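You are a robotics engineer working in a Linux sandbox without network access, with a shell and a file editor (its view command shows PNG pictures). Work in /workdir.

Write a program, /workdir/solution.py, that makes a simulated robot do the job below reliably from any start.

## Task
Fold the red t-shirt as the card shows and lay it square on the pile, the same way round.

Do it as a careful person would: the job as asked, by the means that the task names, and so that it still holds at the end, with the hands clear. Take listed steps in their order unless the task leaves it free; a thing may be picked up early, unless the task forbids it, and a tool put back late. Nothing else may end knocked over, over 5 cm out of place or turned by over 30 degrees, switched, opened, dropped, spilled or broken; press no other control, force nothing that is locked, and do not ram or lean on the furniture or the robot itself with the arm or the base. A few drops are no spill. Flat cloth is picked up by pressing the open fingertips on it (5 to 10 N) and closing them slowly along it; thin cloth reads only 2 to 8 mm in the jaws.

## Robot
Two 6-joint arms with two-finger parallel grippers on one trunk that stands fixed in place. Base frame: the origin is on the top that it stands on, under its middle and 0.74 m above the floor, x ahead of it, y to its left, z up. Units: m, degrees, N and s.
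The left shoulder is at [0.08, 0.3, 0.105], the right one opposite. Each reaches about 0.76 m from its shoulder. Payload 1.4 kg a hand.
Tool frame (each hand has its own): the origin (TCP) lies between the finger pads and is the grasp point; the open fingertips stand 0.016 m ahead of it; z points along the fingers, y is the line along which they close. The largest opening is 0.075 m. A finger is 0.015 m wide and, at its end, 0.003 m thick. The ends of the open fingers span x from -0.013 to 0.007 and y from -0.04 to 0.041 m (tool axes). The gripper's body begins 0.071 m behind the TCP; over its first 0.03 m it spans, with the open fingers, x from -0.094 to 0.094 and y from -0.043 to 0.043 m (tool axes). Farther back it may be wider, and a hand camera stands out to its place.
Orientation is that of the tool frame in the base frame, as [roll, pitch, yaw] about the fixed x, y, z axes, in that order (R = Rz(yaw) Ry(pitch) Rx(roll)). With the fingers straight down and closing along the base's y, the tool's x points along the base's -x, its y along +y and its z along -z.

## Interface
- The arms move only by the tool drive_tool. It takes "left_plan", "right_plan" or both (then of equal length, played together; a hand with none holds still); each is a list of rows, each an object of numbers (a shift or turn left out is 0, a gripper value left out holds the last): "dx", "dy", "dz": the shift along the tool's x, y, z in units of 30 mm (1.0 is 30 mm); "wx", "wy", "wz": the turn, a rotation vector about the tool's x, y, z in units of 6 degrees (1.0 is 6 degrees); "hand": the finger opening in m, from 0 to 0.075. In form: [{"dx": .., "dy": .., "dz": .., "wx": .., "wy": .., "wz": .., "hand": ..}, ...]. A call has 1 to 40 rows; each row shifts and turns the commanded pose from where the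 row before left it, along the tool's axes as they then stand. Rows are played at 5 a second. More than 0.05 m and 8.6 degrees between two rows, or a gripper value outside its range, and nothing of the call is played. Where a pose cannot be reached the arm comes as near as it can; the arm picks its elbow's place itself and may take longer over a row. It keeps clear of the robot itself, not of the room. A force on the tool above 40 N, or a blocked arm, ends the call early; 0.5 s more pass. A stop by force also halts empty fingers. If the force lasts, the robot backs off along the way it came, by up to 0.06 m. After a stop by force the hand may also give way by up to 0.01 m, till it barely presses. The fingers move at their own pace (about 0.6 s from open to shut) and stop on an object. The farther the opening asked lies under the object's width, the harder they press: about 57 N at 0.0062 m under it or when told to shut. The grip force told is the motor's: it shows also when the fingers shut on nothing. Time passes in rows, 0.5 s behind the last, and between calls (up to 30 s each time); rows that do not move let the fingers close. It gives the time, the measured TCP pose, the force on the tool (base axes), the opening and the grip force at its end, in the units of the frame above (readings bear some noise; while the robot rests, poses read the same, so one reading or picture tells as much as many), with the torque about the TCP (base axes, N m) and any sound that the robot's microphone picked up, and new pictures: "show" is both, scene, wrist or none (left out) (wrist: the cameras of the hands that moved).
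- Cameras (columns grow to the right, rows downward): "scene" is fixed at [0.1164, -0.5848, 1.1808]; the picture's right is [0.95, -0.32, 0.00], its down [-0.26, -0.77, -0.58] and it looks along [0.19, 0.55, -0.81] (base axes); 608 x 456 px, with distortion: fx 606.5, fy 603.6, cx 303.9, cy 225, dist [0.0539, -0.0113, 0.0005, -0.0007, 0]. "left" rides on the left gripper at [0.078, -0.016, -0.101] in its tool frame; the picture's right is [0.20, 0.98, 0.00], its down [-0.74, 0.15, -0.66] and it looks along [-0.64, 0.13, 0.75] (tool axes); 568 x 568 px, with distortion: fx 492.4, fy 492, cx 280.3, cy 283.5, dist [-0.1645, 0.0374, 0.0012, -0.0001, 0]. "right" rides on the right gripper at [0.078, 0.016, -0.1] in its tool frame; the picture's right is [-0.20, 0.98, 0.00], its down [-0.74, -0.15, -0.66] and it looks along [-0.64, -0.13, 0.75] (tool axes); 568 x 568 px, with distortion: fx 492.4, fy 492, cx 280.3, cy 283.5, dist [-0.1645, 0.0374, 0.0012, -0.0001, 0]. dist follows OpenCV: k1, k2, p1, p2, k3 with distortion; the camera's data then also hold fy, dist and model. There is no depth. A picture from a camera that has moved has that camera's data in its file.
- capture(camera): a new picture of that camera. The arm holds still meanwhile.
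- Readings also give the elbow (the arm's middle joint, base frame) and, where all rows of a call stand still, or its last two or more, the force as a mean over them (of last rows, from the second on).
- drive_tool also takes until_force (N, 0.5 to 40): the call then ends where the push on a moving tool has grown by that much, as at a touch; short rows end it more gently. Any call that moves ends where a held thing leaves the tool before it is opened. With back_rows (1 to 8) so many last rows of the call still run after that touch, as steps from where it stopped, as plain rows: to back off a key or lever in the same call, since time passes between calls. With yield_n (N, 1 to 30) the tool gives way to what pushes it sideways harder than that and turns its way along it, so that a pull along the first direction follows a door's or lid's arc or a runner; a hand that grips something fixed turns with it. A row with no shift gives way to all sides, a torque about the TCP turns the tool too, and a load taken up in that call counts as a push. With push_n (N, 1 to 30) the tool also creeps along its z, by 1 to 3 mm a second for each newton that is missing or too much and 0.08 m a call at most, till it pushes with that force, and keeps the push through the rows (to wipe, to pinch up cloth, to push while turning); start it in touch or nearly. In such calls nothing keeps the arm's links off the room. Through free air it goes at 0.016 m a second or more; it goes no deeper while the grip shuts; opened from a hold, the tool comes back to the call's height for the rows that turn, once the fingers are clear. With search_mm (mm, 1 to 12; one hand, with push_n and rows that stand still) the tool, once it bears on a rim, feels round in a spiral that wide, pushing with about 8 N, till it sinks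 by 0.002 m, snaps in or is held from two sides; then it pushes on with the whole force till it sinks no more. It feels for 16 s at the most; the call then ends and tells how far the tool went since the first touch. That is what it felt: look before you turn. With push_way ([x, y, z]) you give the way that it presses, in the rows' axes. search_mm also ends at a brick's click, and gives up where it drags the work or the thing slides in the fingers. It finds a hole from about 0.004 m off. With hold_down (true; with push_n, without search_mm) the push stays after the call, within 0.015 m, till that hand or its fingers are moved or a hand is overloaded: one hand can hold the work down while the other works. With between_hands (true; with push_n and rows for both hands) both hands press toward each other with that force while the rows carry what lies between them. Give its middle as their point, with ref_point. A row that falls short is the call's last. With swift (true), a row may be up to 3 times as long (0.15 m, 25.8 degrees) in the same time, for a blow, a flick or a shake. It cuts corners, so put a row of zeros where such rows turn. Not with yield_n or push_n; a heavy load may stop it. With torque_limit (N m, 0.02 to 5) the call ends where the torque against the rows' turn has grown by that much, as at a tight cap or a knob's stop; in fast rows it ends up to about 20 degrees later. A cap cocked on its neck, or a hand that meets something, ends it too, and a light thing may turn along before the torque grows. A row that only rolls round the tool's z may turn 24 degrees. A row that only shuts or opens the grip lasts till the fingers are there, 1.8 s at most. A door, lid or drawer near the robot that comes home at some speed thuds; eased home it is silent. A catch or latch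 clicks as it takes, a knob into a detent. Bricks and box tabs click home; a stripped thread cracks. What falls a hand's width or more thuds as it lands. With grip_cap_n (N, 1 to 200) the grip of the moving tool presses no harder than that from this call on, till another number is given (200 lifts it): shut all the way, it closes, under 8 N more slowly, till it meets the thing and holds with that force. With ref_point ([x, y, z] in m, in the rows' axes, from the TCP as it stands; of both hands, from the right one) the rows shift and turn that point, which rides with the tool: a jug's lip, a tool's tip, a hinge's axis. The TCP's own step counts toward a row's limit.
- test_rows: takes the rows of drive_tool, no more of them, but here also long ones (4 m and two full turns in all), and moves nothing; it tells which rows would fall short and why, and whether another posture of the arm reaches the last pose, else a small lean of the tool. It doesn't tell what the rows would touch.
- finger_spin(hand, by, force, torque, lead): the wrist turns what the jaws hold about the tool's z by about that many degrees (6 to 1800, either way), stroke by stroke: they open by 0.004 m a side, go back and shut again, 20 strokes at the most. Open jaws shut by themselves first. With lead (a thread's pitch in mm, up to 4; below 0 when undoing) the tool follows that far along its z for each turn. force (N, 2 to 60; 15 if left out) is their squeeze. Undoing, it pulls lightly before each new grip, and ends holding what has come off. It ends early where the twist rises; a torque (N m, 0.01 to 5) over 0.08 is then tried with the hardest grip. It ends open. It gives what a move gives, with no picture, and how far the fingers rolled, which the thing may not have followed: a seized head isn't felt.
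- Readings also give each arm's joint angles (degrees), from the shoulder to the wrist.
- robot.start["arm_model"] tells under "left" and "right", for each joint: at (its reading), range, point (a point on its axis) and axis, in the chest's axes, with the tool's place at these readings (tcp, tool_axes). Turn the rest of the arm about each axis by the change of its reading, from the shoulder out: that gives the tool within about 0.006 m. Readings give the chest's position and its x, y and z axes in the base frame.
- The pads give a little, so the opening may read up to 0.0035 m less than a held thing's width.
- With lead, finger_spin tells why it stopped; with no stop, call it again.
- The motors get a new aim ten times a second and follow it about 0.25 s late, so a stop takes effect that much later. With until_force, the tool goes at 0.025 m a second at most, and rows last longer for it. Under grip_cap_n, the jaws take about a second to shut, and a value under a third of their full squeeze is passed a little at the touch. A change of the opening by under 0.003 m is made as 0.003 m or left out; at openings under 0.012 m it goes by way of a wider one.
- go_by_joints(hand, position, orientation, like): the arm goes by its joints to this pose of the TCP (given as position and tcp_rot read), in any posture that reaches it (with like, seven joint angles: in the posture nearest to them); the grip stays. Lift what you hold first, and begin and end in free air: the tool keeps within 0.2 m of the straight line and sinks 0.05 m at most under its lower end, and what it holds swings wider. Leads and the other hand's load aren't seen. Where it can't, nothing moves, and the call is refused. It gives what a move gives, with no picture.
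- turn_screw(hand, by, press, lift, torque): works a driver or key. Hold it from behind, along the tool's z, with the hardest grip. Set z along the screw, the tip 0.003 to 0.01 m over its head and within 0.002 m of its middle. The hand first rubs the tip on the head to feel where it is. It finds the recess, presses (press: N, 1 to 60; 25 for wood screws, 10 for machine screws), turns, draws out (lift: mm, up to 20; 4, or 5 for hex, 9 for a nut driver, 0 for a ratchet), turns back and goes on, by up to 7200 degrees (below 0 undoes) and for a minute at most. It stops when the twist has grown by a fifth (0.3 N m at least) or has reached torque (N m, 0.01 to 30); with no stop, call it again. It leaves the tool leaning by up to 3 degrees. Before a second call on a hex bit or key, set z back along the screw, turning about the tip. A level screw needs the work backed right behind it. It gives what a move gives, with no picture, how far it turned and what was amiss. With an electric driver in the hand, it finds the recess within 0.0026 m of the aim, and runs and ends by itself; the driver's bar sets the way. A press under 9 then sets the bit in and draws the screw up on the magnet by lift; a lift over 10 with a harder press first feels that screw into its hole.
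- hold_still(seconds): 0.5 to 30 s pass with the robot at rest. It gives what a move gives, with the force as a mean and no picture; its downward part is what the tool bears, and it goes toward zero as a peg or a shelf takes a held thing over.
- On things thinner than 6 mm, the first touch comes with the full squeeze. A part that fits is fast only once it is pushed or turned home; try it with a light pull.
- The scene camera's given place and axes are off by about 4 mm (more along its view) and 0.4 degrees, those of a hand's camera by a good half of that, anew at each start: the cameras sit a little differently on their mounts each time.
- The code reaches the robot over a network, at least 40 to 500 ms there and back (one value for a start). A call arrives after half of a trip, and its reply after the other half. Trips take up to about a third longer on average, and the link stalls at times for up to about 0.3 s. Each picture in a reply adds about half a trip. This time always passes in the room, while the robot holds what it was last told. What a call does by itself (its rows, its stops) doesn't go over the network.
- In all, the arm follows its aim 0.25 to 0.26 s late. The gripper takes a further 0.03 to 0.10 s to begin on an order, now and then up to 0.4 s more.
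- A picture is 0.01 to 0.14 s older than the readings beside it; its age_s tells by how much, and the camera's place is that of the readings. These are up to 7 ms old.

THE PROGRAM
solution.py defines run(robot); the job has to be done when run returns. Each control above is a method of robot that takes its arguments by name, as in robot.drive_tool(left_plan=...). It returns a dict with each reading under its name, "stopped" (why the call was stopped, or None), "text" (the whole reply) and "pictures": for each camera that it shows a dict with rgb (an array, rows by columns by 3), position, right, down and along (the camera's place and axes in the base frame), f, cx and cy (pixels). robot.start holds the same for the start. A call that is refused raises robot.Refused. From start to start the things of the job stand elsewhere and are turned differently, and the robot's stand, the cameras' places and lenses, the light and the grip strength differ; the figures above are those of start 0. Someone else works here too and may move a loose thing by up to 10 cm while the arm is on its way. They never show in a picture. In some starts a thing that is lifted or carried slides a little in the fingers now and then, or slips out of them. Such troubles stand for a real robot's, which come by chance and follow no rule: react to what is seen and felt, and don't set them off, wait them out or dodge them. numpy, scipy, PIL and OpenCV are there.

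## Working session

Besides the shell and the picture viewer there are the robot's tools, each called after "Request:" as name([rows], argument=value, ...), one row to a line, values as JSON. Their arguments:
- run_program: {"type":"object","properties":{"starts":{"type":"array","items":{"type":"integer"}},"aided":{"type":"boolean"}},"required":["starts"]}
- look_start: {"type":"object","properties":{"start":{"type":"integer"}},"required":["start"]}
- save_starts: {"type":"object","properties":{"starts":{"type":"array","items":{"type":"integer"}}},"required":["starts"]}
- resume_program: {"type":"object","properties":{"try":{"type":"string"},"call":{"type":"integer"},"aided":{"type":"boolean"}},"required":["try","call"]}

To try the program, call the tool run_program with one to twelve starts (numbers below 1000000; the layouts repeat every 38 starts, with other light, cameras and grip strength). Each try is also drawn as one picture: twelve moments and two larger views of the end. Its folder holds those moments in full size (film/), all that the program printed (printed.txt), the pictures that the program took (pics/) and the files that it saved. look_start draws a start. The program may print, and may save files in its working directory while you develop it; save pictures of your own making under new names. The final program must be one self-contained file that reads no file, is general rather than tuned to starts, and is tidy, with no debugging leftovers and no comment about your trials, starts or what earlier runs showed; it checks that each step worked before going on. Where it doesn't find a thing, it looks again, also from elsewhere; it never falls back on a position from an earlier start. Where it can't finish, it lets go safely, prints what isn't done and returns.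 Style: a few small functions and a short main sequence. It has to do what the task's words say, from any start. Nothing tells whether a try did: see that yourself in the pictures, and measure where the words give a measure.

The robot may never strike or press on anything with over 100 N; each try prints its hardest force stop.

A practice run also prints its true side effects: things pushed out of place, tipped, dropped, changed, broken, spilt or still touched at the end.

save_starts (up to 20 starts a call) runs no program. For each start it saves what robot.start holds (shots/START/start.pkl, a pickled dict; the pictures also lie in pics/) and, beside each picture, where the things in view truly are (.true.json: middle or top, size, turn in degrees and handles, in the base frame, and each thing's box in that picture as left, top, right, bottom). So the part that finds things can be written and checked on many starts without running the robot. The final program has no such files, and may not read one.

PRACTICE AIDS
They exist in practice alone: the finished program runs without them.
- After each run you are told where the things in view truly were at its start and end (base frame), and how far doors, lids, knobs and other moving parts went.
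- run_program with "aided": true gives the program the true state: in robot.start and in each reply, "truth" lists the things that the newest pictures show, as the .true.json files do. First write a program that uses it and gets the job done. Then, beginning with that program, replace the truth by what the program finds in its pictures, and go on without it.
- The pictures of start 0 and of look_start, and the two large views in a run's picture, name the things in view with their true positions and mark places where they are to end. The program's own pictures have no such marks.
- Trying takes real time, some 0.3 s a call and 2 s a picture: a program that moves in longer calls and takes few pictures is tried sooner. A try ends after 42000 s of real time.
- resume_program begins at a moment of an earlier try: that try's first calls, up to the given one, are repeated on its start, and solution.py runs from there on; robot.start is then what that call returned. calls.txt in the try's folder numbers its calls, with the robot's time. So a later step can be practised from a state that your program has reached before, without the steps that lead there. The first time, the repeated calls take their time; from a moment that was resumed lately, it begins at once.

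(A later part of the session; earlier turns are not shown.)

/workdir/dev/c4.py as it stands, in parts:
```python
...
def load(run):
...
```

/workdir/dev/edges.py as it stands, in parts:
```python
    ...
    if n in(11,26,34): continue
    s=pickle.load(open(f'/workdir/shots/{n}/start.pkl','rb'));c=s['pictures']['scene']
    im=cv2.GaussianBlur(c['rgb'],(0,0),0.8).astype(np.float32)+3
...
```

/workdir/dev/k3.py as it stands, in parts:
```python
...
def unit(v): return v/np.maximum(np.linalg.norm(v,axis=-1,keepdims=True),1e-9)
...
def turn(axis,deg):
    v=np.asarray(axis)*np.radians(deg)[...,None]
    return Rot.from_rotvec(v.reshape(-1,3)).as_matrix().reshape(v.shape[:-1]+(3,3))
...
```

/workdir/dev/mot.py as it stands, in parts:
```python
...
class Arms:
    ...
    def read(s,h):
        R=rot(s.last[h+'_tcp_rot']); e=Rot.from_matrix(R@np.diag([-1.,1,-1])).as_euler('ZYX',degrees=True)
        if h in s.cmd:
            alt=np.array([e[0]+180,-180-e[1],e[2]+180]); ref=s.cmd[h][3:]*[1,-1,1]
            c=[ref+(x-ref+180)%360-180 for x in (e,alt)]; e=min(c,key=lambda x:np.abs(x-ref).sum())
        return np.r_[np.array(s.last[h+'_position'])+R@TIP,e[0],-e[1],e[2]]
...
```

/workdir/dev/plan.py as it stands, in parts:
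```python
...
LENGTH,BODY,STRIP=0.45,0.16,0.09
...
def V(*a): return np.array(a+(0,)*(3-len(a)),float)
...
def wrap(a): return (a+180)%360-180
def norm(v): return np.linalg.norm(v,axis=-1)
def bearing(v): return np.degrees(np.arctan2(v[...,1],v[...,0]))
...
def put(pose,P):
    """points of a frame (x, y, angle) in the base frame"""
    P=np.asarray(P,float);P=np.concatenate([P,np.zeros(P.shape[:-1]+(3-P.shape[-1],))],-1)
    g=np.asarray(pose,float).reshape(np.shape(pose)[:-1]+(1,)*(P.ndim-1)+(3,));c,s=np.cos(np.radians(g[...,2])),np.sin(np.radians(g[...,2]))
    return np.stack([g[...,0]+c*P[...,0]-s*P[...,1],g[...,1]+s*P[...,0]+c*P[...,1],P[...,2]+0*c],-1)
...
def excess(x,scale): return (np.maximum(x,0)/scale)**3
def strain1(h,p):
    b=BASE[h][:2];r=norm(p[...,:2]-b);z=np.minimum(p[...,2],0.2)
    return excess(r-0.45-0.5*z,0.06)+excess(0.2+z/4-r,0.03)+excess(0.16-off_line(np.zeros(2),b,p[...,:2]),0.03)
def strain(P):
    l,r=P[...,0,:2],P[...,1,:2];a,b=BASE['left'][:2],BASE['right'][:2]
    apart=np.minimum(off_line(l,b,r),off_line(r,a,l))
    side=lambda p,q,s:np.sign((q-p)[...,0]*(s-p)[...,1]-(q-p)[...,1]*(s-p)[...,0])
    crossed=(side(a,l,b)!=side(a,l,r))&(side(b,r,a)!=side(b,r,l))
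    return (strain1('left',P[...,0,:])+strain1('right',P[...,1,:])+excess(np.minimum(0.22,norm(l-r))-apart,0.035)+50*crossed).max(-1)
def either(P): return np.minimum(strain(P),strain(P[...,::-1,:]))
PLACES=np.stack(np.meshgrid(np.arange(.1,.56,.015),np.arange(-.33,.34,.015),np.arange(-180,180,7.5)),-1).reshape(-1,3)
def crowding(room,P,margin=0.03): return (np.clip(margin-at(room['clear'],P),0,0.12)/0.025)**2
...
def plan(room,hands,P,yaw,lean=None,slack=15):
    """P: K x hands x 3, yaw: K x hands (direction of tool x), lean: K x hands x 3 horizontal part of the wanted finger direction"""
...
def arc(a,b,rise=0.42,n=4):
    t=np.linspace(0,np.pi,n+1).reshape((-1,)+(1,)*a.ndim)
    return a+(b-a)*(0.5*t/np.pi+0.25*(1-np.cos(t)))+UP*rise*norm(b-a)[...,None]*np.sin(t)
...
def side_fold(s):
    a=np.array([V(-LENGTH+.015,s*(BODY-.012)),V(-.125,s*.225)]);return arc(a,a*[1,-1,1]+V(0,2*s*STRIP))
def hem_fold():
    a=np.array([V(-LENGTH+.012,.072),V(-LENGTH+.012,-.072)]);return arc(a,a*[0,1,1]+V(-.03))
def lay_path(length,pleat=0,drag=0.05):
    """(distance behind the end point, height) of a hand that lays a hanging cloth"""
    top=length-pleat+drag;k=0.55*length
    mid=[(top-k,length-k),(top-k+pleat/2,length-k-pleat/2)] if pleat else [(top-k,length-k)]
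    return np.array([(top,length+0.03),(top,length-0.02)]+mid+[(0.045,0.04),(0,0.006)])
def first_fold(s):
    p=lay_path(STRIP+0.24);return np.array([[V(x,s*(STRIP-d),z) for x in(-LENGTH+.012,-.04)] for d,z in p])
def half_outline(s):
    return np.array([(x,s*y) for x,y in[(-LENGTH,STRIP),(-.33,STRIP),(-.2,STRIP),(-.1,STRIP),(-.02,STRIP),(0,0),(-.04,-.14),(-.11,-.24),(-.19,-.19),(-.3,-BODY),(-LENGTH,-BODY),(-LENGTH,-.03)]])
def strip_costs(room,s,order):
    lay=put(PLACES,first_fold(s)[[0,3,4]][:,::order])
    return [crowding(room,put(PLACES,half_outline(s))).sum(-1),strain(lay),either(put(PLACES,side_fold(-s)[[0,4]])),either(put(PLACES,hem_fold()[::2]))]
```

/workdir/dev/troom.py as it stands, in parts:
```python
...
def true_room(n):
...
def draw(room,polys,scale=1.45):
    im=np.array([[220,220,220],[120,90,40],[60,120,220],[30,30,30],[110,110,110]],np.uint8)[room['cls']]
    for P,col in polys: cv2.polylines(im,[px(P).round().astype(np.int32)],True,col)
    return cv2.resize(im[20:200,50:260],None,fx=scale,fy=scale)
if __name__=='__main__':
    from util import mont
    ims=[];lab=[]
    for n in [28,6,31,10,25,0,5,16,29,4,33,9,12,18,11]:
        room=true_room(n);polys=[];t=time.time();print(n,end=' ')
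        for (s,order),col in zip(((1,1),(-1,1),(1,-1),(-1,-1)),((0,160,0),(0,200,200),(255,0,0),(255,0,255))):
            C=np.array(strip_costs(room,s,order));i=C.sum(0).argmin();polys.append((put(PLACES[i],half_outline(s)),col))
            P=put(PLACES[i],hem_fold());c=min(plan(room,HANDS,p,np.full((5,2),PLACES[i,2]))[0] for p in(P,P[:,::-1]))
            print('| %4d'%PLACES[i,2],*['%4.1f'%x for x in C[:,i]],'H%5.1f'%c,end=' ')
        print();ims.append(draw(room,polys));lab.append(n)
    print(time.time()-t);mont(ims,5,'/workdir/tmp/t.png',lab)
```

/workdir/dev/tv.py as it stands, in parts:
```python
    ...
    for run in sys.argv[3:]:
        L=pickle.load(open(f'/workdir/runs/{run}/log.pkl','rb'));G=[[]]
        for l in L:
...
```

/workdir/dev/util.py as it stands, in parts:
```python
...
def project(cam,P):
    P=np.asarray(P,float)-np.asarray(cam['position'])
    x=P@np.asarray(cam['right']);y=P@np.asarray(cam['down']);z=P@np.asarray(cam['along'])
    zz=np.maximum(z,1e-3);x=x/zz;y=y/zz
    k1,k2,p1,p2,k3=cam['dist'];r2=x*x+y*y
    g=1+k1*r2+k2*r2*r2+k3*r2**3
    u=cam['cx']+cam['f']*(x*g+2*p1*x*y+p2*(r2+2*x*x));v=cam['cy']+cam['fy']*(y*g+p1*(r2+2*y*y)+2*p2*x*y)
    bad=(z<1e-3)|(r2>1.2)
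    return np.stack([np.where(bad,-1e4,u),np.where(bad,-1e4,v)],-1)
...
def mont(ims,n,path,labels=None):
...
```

View /workdir/tmp/t.png

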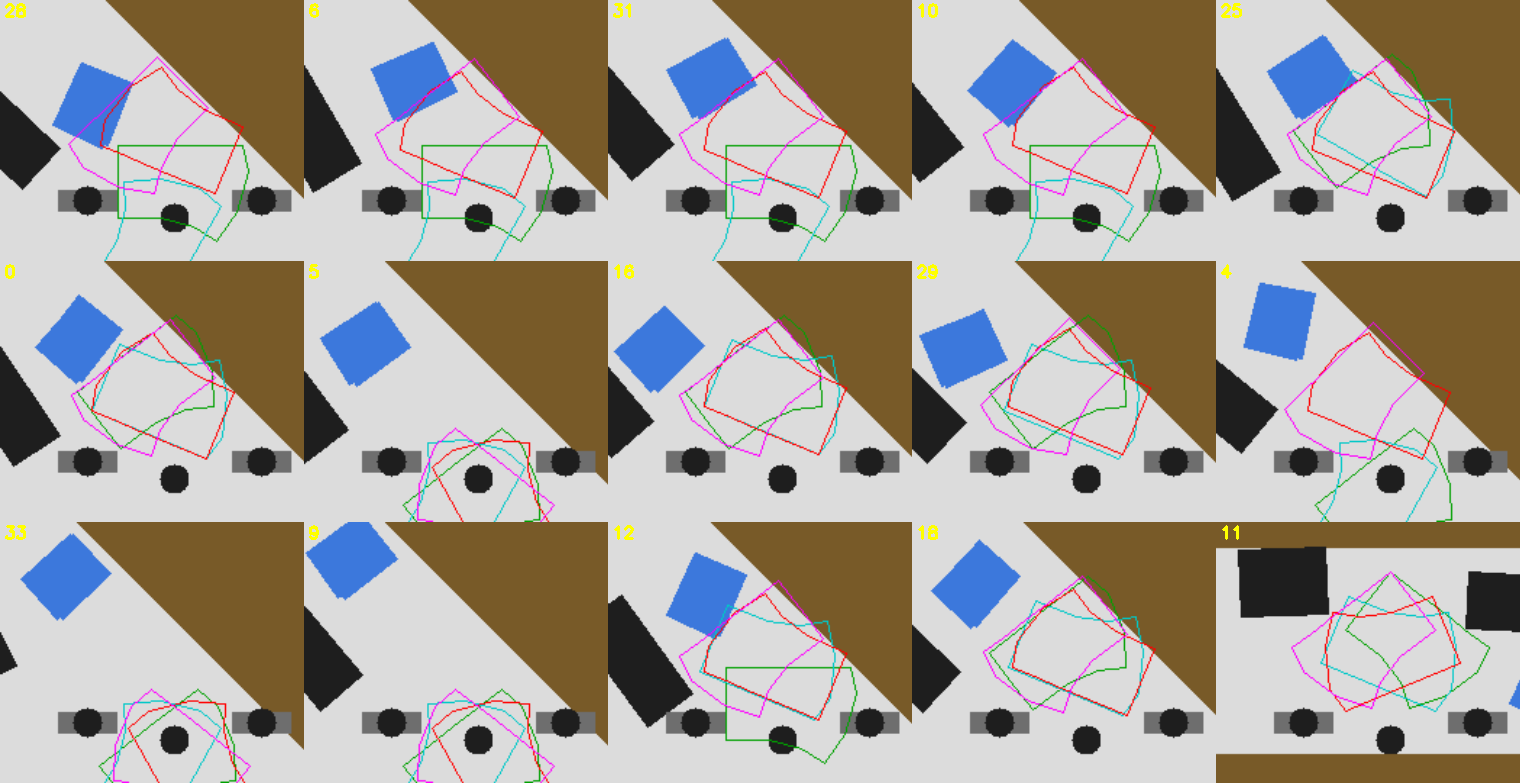

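```bash
cd /workdir/dev; python3 - <<'E'
s=open('plan.py').read()
s=s.replace("excess(r-0.45-0.5*z,0.06)","excess(r-0.45-0.5*z,0.075)")
s=s[:s.index("def half_outline")]+'''def half_outline(s):
    return np.array([(x,s*y) for x,y in[(-LENGTH,STRIP),(-.33,STRIP),(-.2,STRIP),(-.1,STRIP),(-.02,STRIP),(0,0),(-.04,-.14),(-.11,-.24),(-.19,-.19),(-.3,-BODY),(-LENGTH,-BODY),(-LENGTH,-.03)]])
def round_pole(x0,x1,w):
    """cost of a cloth rectangle that would lie on the pole"""
    a=np.radians(PLACES[:,2]);x=-PLACES[:,0]*np.cos(a)-PLACES[:,1]*np.sin(a);y=PLACES[:,0]*np.sin(a)-PLACES[:,1]*np.cos(a)
    return excess(0.08-np.hypot(x-np.clip(x,x0,x1),y-np.clip(y,-w,w)),0.015)
def strip_costs(room,s,order):
    lay=put(PLACES,first_fold(s)[[0,3,4]][:,::order])
    return [crowding(room,put(PLACES,half_outline(s))).sum(-1)+round_pole(-LENGTH,0,STRIP),strain(lay),either(put(PLACES,side_fold(-s)[[0,4]])),either(put(PLACES,hem_fold()[::2]))]
def strip_places(room):
    out={}
    for s in(1,-1):
        for order in(1,-1):
            c=sum(strip_costs(room,s,order));out[s,order]=(c.min(),PLACES[c.argmin()])
    return out
def hang_path(x_end,length,w,pleat=0):
    return np.array([[V(x_end+d,y,z) for y in(w/2,-w/2)] for d,z in lay_path(length,pleat)])
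def flat_place(room,order):
    best=[]
    for pleat in(0,.1,.16):
        hem=pleat-LENGTH;path=hang_path(hem+.012,LENGTH-.012,.28,pleat)[:,::order]
        soft=[(0,.056),(0,-.056),(-.044,.145),(-.044,-.145),(hem,BODY),(hem,-BODY)]
        c=strain(put(PLACES,path[[0,-2,-1]]))+crowding(room,put(PLACES,soft),0.02).sum(-1)*0.5+round_pole(hem,0,BODY)+pleat*25
        c+=crowding(room,put(PLACES,[(-.15,.22),(-.15,-.22)]),0).sum(-1)*0.1
        nxt=[]
        for (s,o),(cost,_) in room['strips'].items():
            P=put(PLACES,[(hem+.012,-s*STRIP),(-.04,-s*STRIP)][::o]);nxt.append(cost+2*strain(P[:,None])+crowding(room,P,0.06).sum(-1))
        c+=np.min(nxt,0);k=c.argmin();best.append((c[k],PLACES[k],pleat,put(PLACES[k],path)))
    return min(best,key=lambda b:b[0])
def open_place(room,w,length):
    best=[]
    for order in(1,-1):
        path=hang_path(-length,length,w)[:,::order];hem=put(PLACES,[(0,BODY),(0,-BODY)])
        c=strain(put(PLACES,path[[0,-2,-1]]))+crowding(room,hem,0.07).sum(-1)+2*either(hem[:,None])+round_pole(-length,0,w/2)+crowding(room,put(PLACES,path[-1]),0.03).sum(-1)
        k=c.argmin();best.append((c[k],PLACES[k],put(PLACES[k],path)))
    return min(best,key=lambda b:b[0])
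HALF=np.array([(-.015,0),(0,.056),(-.044,.145),(-.11,.248),(-.192,.2),(-.185,BODY),(-LENGTH,BODY)]);TEE=np.r_[HALF,HALF[:0:-1]*[1,-1]]
'''
open('plan.py','w').write(s)
s=open('troom.py').read()
s=s[:s.index("    for n in [28")]+'''    for n in [28,6,31,10,25,0,5,16,29,4,33,9,12,18,11]:
        room=true_room(n);polys=[];t=time.time();print(n,end=' ');room['strips']=strip_places(room)
        print(*['%d:%.0f'%(g[2],c) for c,g in room['strips'].values()],end=' ')
        (s,o),(c,g)=min(room['strips'].items(),key=lambda x:x[1][0]);polys.append((put(g,half_outline(s)),(255,0,0)))
        for order,col in((1,(0,160,0)),(-1,(200,0,200))):
            c,g,pl,path=flat_place(room,order);T=TEE.copy();T[T[:,0]<-.4,0]+=pl;polys.append((put(g,T),col));print('| flat %.0f %d %.2f'%(c,g[2],pl),end=' ')
        c,g,path=open_place(room,.44,.28);polys.append((put(g,[(0,.16),(0,-.16),(-.28,-.22),(-.28,.22)]),(0,0,255)));print('| open %.0f %d'%(c,g[2]))
        ims.append(draw(room,polys));lab.append(n)
    print(time.time()-t);mont(ims,5,'/workdir/tmp/t.png',lab)
'''
open('troom.py','w').write(s)
E
python3 troom.py
```

```text
28 -90:59 67:35 -112:37 135:58 | flat 39 22 0.16 | flat 52 -142 0.16 | open nan -90
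6 -90:59 67:31 -105:44 127:48 | flat 36 22 0.16 | flat 55 142 0.16 | open nan -90
31 -90:59 67:25 -105:39 127:44 | flat 29 30 0.16 | flat 47 135 0.16 | open nan -90
10 -90:59 67:24 -120:36 127:41 | flat 28 22 0.10 | flat 46 135 0.16 | open nan -90
25 -52:51 67:19 -120:28 127:36 | flat 22 22 0.10 | flat 37 135 0.16 | open nan -90
0 -45:50 67:15 -112:24 135:34 | flat 18 30 0.10 | flat 33 -142 0.16 | open nan -90
5 -90:68 67:31 -112:48 135:56 | flat 36 37 0.10 | flat 59 -142 0.10 | open nan -90
16 -45:45 67:13 -112:21 135:33 | flat 17 30 0.10 | flat 30 -142 0.16 | open nan -90
29 -45:50 67:15 -112:24 135:34 | flat 19 30 0.10 | flat 33 -142 0.16 | open nan -90
4 -90:65 67:26 -112:42 135:50 | flat 31 37 0.10 | flat 53 -142 0.10 | open nan -90
33 -90:71 67:35 -112:52 135:63 | flat 42 45 0.16 | flat 64 -142 0.10 | open nan -90
9 -90:68 67:31 -112:47 135:56 | flat 36 37 0.10 | flat 58 -142 0.10 | open nan -90
12 -45:55 67:18 -112:33 127:42 | flat 22 30 0.16 | flat 42 -142 0.16 | open nan -90
18 -45:43 67:13 -112:19 135:30 | flat 16 22 0.10 | flat 28 -142 0.16 | open nan -90
11 -127:20 112:8 -112:8 127:20 | flat 11 -22 0.10 | flat 16 -150 0.16 | open nan -90
3.7766952514648438/workdir/dev/plan.py:18: RuntimeWarning: invalid value encountered in divide
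  d=b-a;return norm(p-a-d*np.clip(dot(p-a,d)/dot(d,d),0,1)[...,None])
```

View /workdir/tmp/t.png

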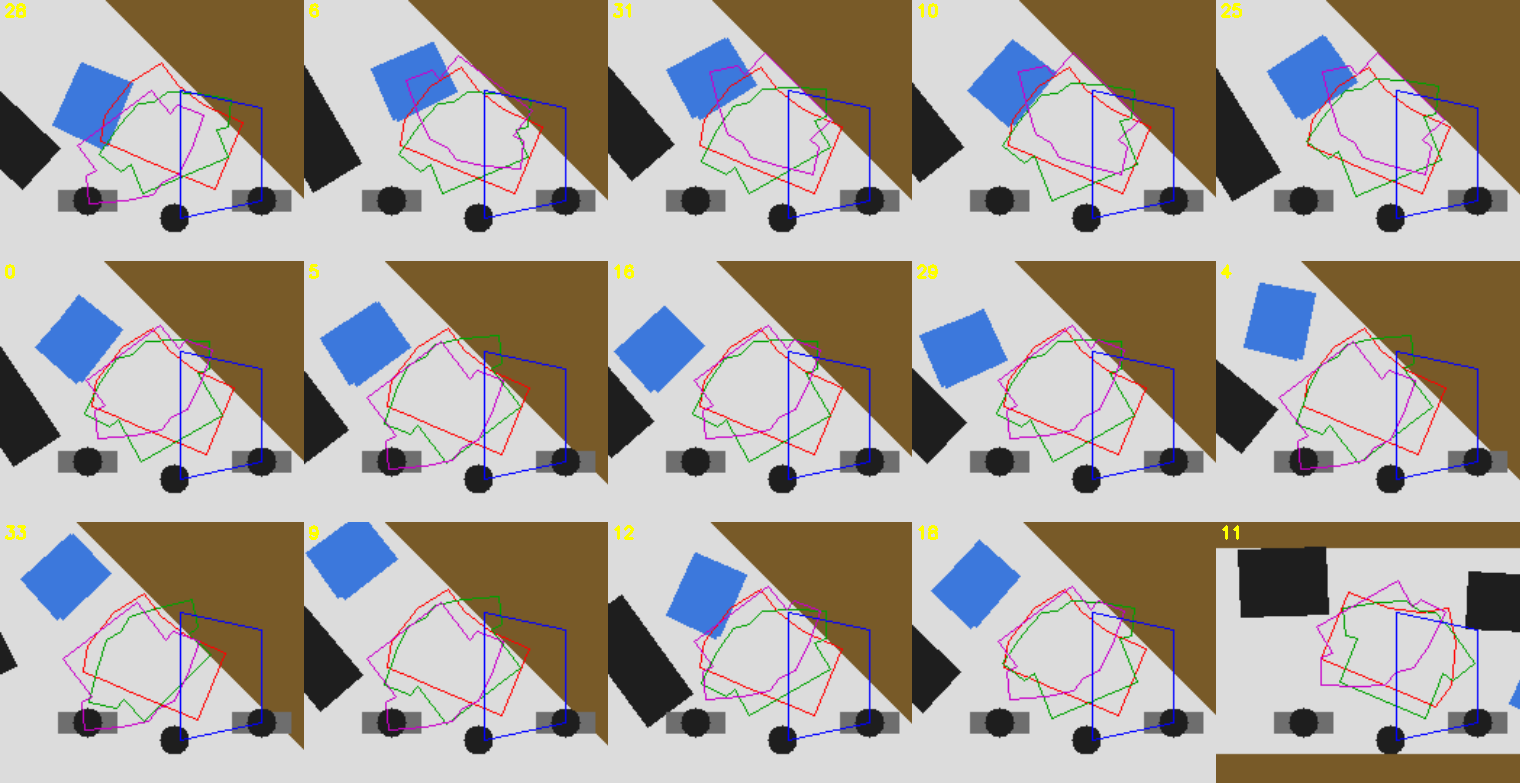

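```bash
cd /workdir/dev; sed -i 's|dot(p-a,d)/dot(d,d)|dot(p-a,d)/(dot(d,d)+1e-9)|' plan.py; cat > hf.py <<'E'
from troom import *
room=true_room(18);room['height']*=0
for th in(45,60,75,90):
    print('theta',th,' y:',*['%9.2f'%y for y in np.arange(.4,.14,-.04)])
    for x in np.arange(.48,.19,-.04):
        row=[]
        for y in np.arange(.4,.14,-.04):
            P=put((x,y,th),hem_fold());c=min(plan(room,HANDS,p,np.full((5,2),th),slack=30)[0] for p in(P,P[:,::-1]))
            row.append('%4.0f/%4.0f'%(min(c,999),min(either(P[::2]),999)))
        print('   x %.2f   '%x,*row)
E
python3 hf.py
```

```text
theta 45  y:      0.40      0.36      0.32      0.28      0.24      0.20      0.16
   x 0.48      35/  79   30/  58   29/  41   27/  28   14/  19    8/  12    4/   7
   x 0.44      31/  64   29/  45   27/  30   16/  20   12/  20    5/  22    4/  26
   x 0.40      36/  61   19/  46   21/  25   40/  57  160/  63   71/  62    8/  71
   x 0.36      77/ 125   52/ 108   14/  59  257/ 100  373/ 124  104/  79   25/  86
   x 0.32     145/ 161  146/ 157   43/  99  155/  63   57/  77   41/  83   56/  93
   x 0.28     215/ 142  384/ 172  196/ 121   36/  47   11/  33   22/  51   15/  89
   x 0.24     380/ 138  488/ 153  287/ 110  121/  45    8/  26    2/  20    2/  48
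   x 0.20     257/ 177  294/ 134  308/  86  187/  86  141/  74    3/  40    2/  59
theta 60  y:      0.40      0.36      0.32      0.28      0.24      0.20      0.16
   x 0.48      74/  94   33/  70   20/  51   16/  36   16/  25    7/  16    9/  10
   x 0.44      34/  76   30/  55   16/  38   12/  26    8/  17    9/  10    6/   6
   x 0.40      31/  62   29/  43   21/  29   10/  18    8/  11    6/   9   15/  12
   x 0.36      30/  50   32/  33   36/  21   10/  23    4/  24    3/  26    8/  32
   x 0.32      61/  98   86/  61  282/  64   59/  60    8/  60    6/  66    8/  59
   x 0.28     109/ 133  287/ 109  295/ 101  101/  93   37/ 106   15/  67   81/  47
   x 0.24     155/ 112  369/  94  152/  78   97/  97  109/ 120  104/  55  191/  52
   x 0.20     472/ 111  248/  82  141/  89   73/  97   11/  75   76/  95  159/ 101
theta 75  y:      0.40      0.36      0.32      0.28      0.24      0.20      0.16
   x 0.48     114/ 112   36/  85   24/  63   34/  46   37/  32   31/  22    7/  30
   x 0.44      65/  91   36/  67   34/  48   32/  34   25/  23    6/  15    6/  28
   x 0.40      37/  75   31/  53   24/  37   19/  24    6/  15    6/  13    6/  26
   x 0.36      29/  61   22/  42   16/  28    7/  17    8/  10    6/  13    7/  26
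   x 0.32      30/  51   28/  34   14/  21    7/  12    7/   9    9/  15   12/  30
   x 0.28      27/  43   22/  31    8/  23    6/  16   19/  18   47/  25   51/  40
   x 0.24     167/  71   97/  45   49/  46    7/  40    5/  41    8/  46   74/  66
   x 0.20     899/ 107  227/  96  119/ 104   94/  73   11/  44   21/  39   43/  95
theta 90  y:      0.40      0.36      0.32      0.28      0.24      0.20      0.16
   x 0.48      47/ 132   27/ 102   27/  77   68/  58   68/  45   41/  53  125/  71
   x 0.44      20/ 109   24/  82   34/  60   50/  43   34/  39   17/  39   32/  55
   x 0.40      18/  91    9/  66   10/  47   26/  32   31/  34   27/  29   20/  42
   x 0.36      36/  75   18/  53   17/  36   28/  24    8/  30   11/  22   26/  32
   x 0.32      42/  63   42/  43   26/  28   11/  17    9/  26   13/  18   14/  24
   x 0.28      38/  54   33/  39   21/  27    7/  15    6/  22    5/  15   10/  23
   x 0.24      39/  58   37/  53   11/  45    7/  29    6/  19    7/  23    9/  41
   x 0.20     135/  78   74/  97  108/  78   28/  44   26/  25   25/  37   43/  66
```

```bash
cd /workdir/dev; python3 - <<'E'
s=open('plan.py').read()
s=s.replace("np.arange(.1,.56,.015),np.arange(-.33,.34,.015)","np.arange(.1,.56,.015),np.arange(-.39,.40,.015)")
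s=s.replace("return arc(a,a*[0,1,1]+V(-.03))","return arc(a,a*[0,1,1]+V(-.03,0,.018))")
a=s.index("def strip_costs");b=s.index("def hang_path")
s=s[:a]+'''def strip_costs(room,s,order):
    lay=put(PLACES,first_fold(s)[[0,3,4]][:,::order]);fold=put(PLACES,side_fold(-s)[[0,4]])
    return [crowding(room,put(PLACES,half_outline(s)),0.02).sum(-1)*2+round_pole(-LENGTH,0,STRIP)+6*crowding(room,fold[:,0],0.04).sum(-1),strain(lay),either(fold),0.4*either(put(PLACES,hem_fold()[::2]))]
def either_plan(room,P,yaw,lean=None,slack=15):
    k=1 if strain(P)<strain(P[:,::-1]) else -1
    return plan(room,HANDS,P[:,::k],yaw[:,::k],None if lean is None else lean[:,::k],slack)+(P[:,::k],)
def strip_places(room):
    out={}
    for s in(1,-1):
        for order in(1,-1):
            c=sum(strip_costs(room,s,order));k=np.argsort(c)[:10]
            c=c[k]+[0.5*either_plan(room,put(g,hem_fold()),np.full((5,2),g[2]),slack=30)[0] for g in PLACES[k]];out[s,order]=(c.min(),PLACES[k[c.argmin()]])
    return out
'''+s[b:]
open('plan.py','w').write(s)
E
python3 troom.py
```

```text
28 -90:57 60:37 -127:474 90:59 | flat 41 22 0.16 | flat 60 142 0.16 | open 4 -30
6 -90:57 67:32 -60:47 90:57 | flat 36 22 0.16 | flat 56 142 0.16 | open 3 165
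31 -90:57 67:26 -60:47 127:49 | flat 30 30 0.16 | flat 48 135 0.16 | open 5 150
10 -90:57 67:22 -60:41 135:45 | flat 26 22 0.10 | flat 43 135 0.16 | open 2 165
25 -90:57 67:17 -60:36 135:43 | flat 21 22 0.10 | flat 35 135 0.16 | open 2 165
0 -45:48 67:15 -112:43 135:42 | flat 18 30 0.10 | flat 35 135 0.16 | open 2 165
5 -90:66 60:48 -142:91 90:59 | flat 54 37 0.10 | flat 79 150 0.16 | open 7 165
16 -45:42 67:11 -112:29 135:34 | flat 14 30 0.10 | flat 29 135 0.16 | open 3 -22
29 -45:49 67:15 -112:41 135:38 | flat 19 30 0.10 | flat 36 135 0.16 | open 3 165
4 -90:63 67:36 -90:500 90:58 | flat 41 37 0.10 | flat 70 135 0.16 | open 8 7
33 -90:70 60:47 -97:507 90:61 | flat 54 45 0.16 | flat 84 150 0.16 | open 4 -180
9 -90:66 67:42 -105:362 90:59 | flat 48 37 0.10 | flat 78 150 0.16 | open 4 0
12 -90:57 67:21 -60:49 135:53 | flat 26 30 0.16 | flat 45 142 0.16 | open 7 157
18 -45:39 67:9 -105:26 135:34 | flat 13 22 0.10 | flat 27 135 0.16 | open 3 -15
11 -127:19 112:6 -112:6 127:19 | flat 9 22 0.10 | flat 14 -150 0.16 | open 0 15
6.275777578353882
```

View /workdir/tmp/t.png

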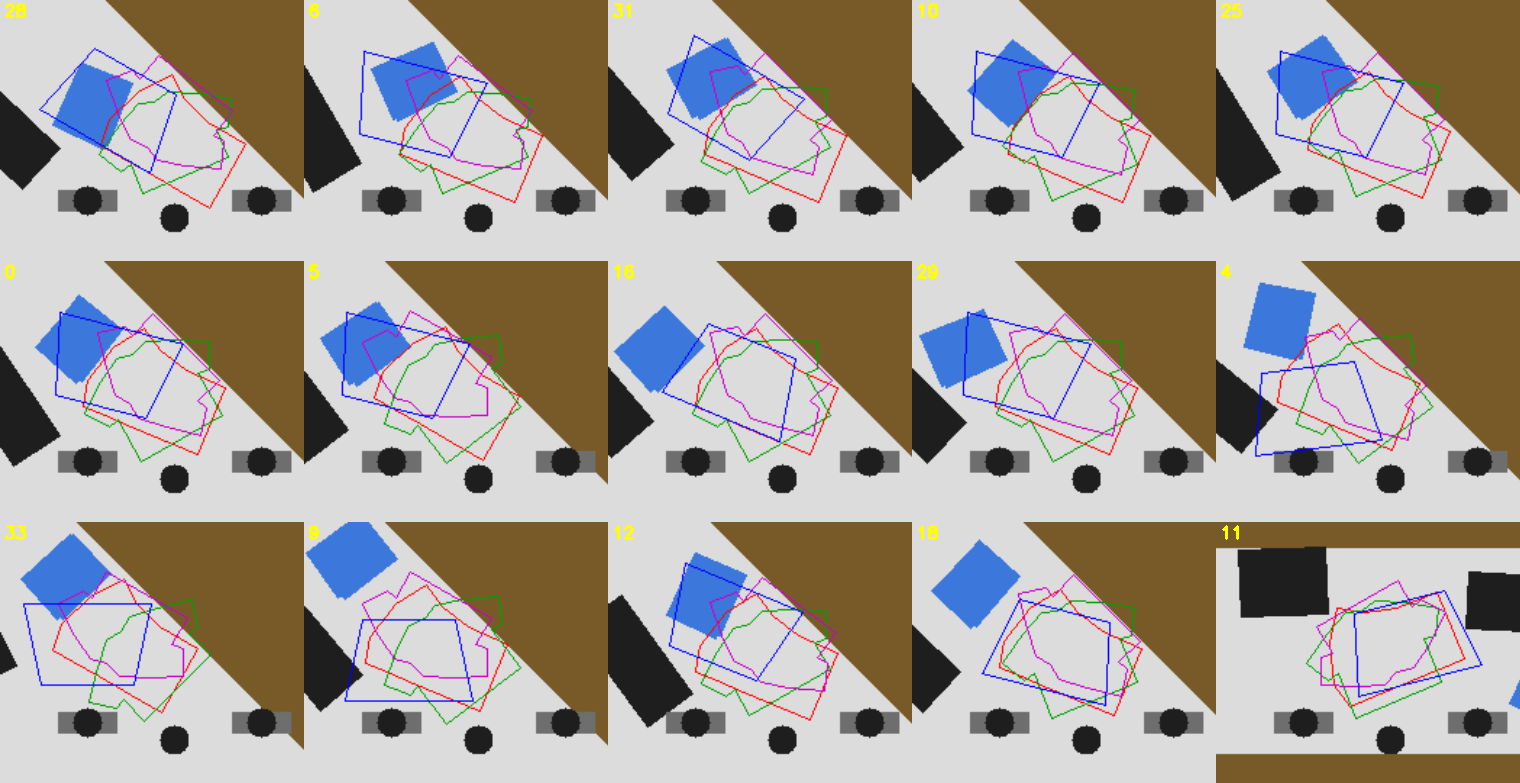

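```bash
cd /workdir/dev; python3 - <<'E'
s=open('plan.py').read()
s=s.replace("+crowding(room,put(PLACES,path[-1]),0.03).sum(-1)","+crowding(room,put(PLACES,path[-1]),0.03).sum(-1)\n        c+=crowding(room,put(PLACES,[(-length*a,y) for a in(.2,.5,.8) for y in(-.15,-.05,.05,.15)]),0).sum(-1)")
open('plan.py','w').write(s)
E
cat > see.py <<'E'
from plan import *
from scipy import ndimage
FINE=0.002
GRID=np.stack(np.meshgrid(X0-FINE*np.arange(475),Y0-FINE*np.arange(850),[0.],indexing='ij'),-1)[:,:,0].astype(np.float32)
def pixel(v,P):
    d=(P-v['position'])@np.array([v['right'],v['down'],v['along']]).T;x,y=d[...,0]/np.maximum(d[...,2],1e-3),d[...,1]/np.maximum(d[...,2],1e-3)
    k1,k2,p1,p2,_=v['dist'];r=np.minimum(x*x+y*y,1.2);g=1+k1*r+k2*r*r
    return np.stack([v['cx']+v['f']*(x*g+2*p1*x*y+p2*(r+2*x*x)),v['cy']+v['fy']*(y*g+p1*(r+2*y*y)+2*p2*x*y)],-1).astype(np.float32)
def from_above(v,image,z=0.004): return cv2.remap(image,pixel(v,GRID+z*UP),None,cv2.INTER_LINEAR)
def colours(v):
    rgb=cv2.GaussianBlur(v['rgb'],(0,0),0.8).astype(np.float32)+4
    red=np.log(rgb[...,0]/rgb[...,1]);dark=(rgb.max(2)<100)&(np.abs(red)<0.3)&(np.abs(np.log(rgb[...,2]/rgb[...,1]))<0.45)
    lab=cv2.connectedComponents(cv2.morphologyEx(dark.astype(np.uint8),cv2.MORPH_OPEN,np.ones((7,7))))[1]
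    robot=np.isin(lab,[k for k in set(lab[-1]) if k]);robot[-1]=True
    robot=cv2.dilate(ndimage.binary_fill_holes(robot).astype(np.uint8),np.ones((9,9)))
    return red,robot==0
def largest(mask):
    n,lab,st,_=cv2.connectedComponentsWithStats(mask.astype(np.uint8));return lab==1+st[1:,4].argmax() if n>1 else mask
def depth_in(mask,res=FINE):
    d=lambda m:np.maximum(cv2.distanceTransform(m.astype(np.uint8),cv2.DIST_L2,5)-.5,0)
    return (d(mask)-d(~mask))*res
def silhouette(views,z=0.004):
    yes=no=0
    for v in views:
        red,ok=colours(v);m=from_above(v,np.dstack([ok&(red>0.45),ok&(red<=0.45)]).astype(np.float32),z);yes=yes+m[...,0];no=no+m[...,1]
    red=largest(cv2.morphologyEx(((yes>0.5)&(no<0.5)).astype(np.uint8),cv2.MORPH_OPEN,np.ones((2,2))));mask=ndimage.binary_fill_holes(red)
    return dict(mask=mask,holes=mask&(yes<0.5)&(no>0.5),depth=depth_in(mask),views=views)
def sample(M,P): return ndimage.map_coordinates(M,[(X0-P[...,0])/FINE,(Y0-P[...,1])/FINE],order=1,mode='nearest')
def along(corners,step=0.012):
    """points and outward normals along a polyline that runs anticlockwise"""
    C=put((0,0,0),corners);s=np.r_[0,np.cumsum(norm(np.diff(C,axis=0)))];t=np.arange(step/2,s[-1],step)
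    f=lambda t:np.stack([np.interp(t,s,c) for c in C.T],-1)
    return f(t),np.cross(unit(f(t+step/2)-f(t-step/2)),UP)
def rim(mask):
    c=max(cv2.findContours(mask.astype(np.uint8),cv2.RETR_EXTERNAL,cv2.CHAIN_APPROX_NONE)[0],key=len)[:,0]
    return ndimage.gaussian_filter1d(np.c_[X0-FINE*c[:,1],Y0-FINE*c[:,0]],1.5,axis=0,mode='wrap')
def misfit(seen,poses,P,N,cap=0.012):
    e=sample(seen['depth'],put(poses,np.array([P-0.006*N,P+0.006*N])))-np.array([[0.006],[-0.006]])
    return np.minimum(np.abs(e),cap).mean((-1,-2))
def find(seen,outline,near=None):
    P,N=along(outline);C,M=along(rim(seen['mask']),0.01);k=np.linspace(0,len(P)-1,9).astype(int)[1:-1]
    a=(bearing(M)[:,None]-bearing(N[k])).ravel();G=np.c_[np.repeat(C[:,:2],len(k),0),a]
    G[:,:2]-=(turn(UP,a)@np.tile(P[k],(len(C),1))[...,None])[:,:2,0]
    if near is not None: G=np.r_[[near],G[(norm(G[:,:2]-near[:2])<0.1)&(np.abs(wrap(G[:,2]-near[2]))<30)]]
    mid=P.mean(0);P=P-mid;G[:,:2]=put(G,mid)[:,:2];G=G[np.argsort(misfit(seen,G,P,N,0.02))[:12]]
    moves=np.stack(np.meshgrid(*[[0,-1,1]]*3),-1).reshape(-1,3)*[1,1,400]
    for step in np.repeat([.006,.003,.0015,.0007],4):
        T=G[:,None]+step*moves;c=misfit(seen,T,P,N);G=T[np.arange(len(G)),c.argmin(1)]
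    g=G[c.min(1).argmin()];return np.r_[put(g,-mid)[:2],wrap(g[2])],c.min()
HEM=[(.11,BODY),(0,BODY),(0,-BODY),(.11,-BODY)]
COLLAR=[(-.04,-.135),(-.012,-.07),(0,-.056),(-.013,-.035),(-.016,0),(-.013,.035),(0,.056),(-.012,.07),(-.04,.135)]
def box(a,b): return [(a/2,-b/2),(a/2,b/2),(-a/2,b/2),(-a/2,-b/2),(a/2,-b/2)]
E
cat > sv.py <<'E'
from see import *
from util import mont
import sys
def groups(run):
    L=pickle.load(open(f'/workdir/runs/{run}/log.pkl','rb'));G=[[]]
    for l in L:
        if l[0]=='view': G[-1]+=[c for k,c in l[1]['pictures'].items() if k!='scene']
        elif l[0]!='park' and G[-1]: G.append([])
    return [g for g in G if len(g)>1]
def photo(views,z=0.004):
    t=w=0
    for v in views:
        d=np.minimum(cv2.distanceTransform(np.pad(colours(v)[1].astype(np.uint8),1),cv2.DIST_L2,3)[1:-1,1:-1],150)/150
        k=from_above(v,d,z)[...,None]**4;t=t+from_above(v,v['rgb'],z)*k;w=w+k
    return (t/(w+1e-9)).astype(np.uint8)
def show(seen,polys=(),dots=(),z=0.004,crop=(0.66,0.02,0.5,-0.34),scale=1.25):
    im=cv2.resize(photo(seen['views'],z),None,fx=scale,fy=scale);f=lambda P:(np.stack([Y0-P[...,1],X0-P[...,0]],-1)/FINE*scale+(scale-1)/2).round().astype(np.int32)
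    if seen.get('mask') is not None and seen['mask'].any(): cv2.polylines(im,[f(rim(seen['mask']))],True,(255,255,0))
    for P in polys: cv2.polylines(im,[f(np.asarray(P))],False,(0,255,255))
    for p in dots: cv2.circle(im,tuple(map(int,f(np.asarray(p)))),3,(0,0,255),-1)
    (c0,r0),(c1,r1)=f(np.array([[crop[0],crop[2]],[crop[1],crop[3]]]));return im[r0:r1,c0:c1]
if __name__=='__main__':
    ims=[];lab=[]
    for run in('009_start18','009_start34','010_start34','011_start18','009_start3','009_start49'):
        t=time.time();s=silhouette(groups(run)[-1]);t1=time.time();a,c=find(s,HEM);b,d=find(s,COLLAR);print(run,t1-t,time.time()-t1,s['holes'].sum())
        ims.append(show(s,[put(a,HEM),put(b,COLLAR)]));lab.append('%s %.1f %.1f'%(run,c*1e3,d*1e3))
    mont(ims,3,'/workdir/tmp/t.png',lab)
E
python3 sv.py
```

```text
009_start18 0.1959681510925293 0.029618501663208008 576
009_start34 0.1904926300048828 0.029140233993530273 4
010_start34 0.1953132152557373 0.02985358238220215 1066
011_start18 0.18730926513671875 0.030633926391601562 134
009_start3 0.1911630630493164 0.030658721923828125 129
009_start49 0.20139861106872559 0.029688596725463867 47
```

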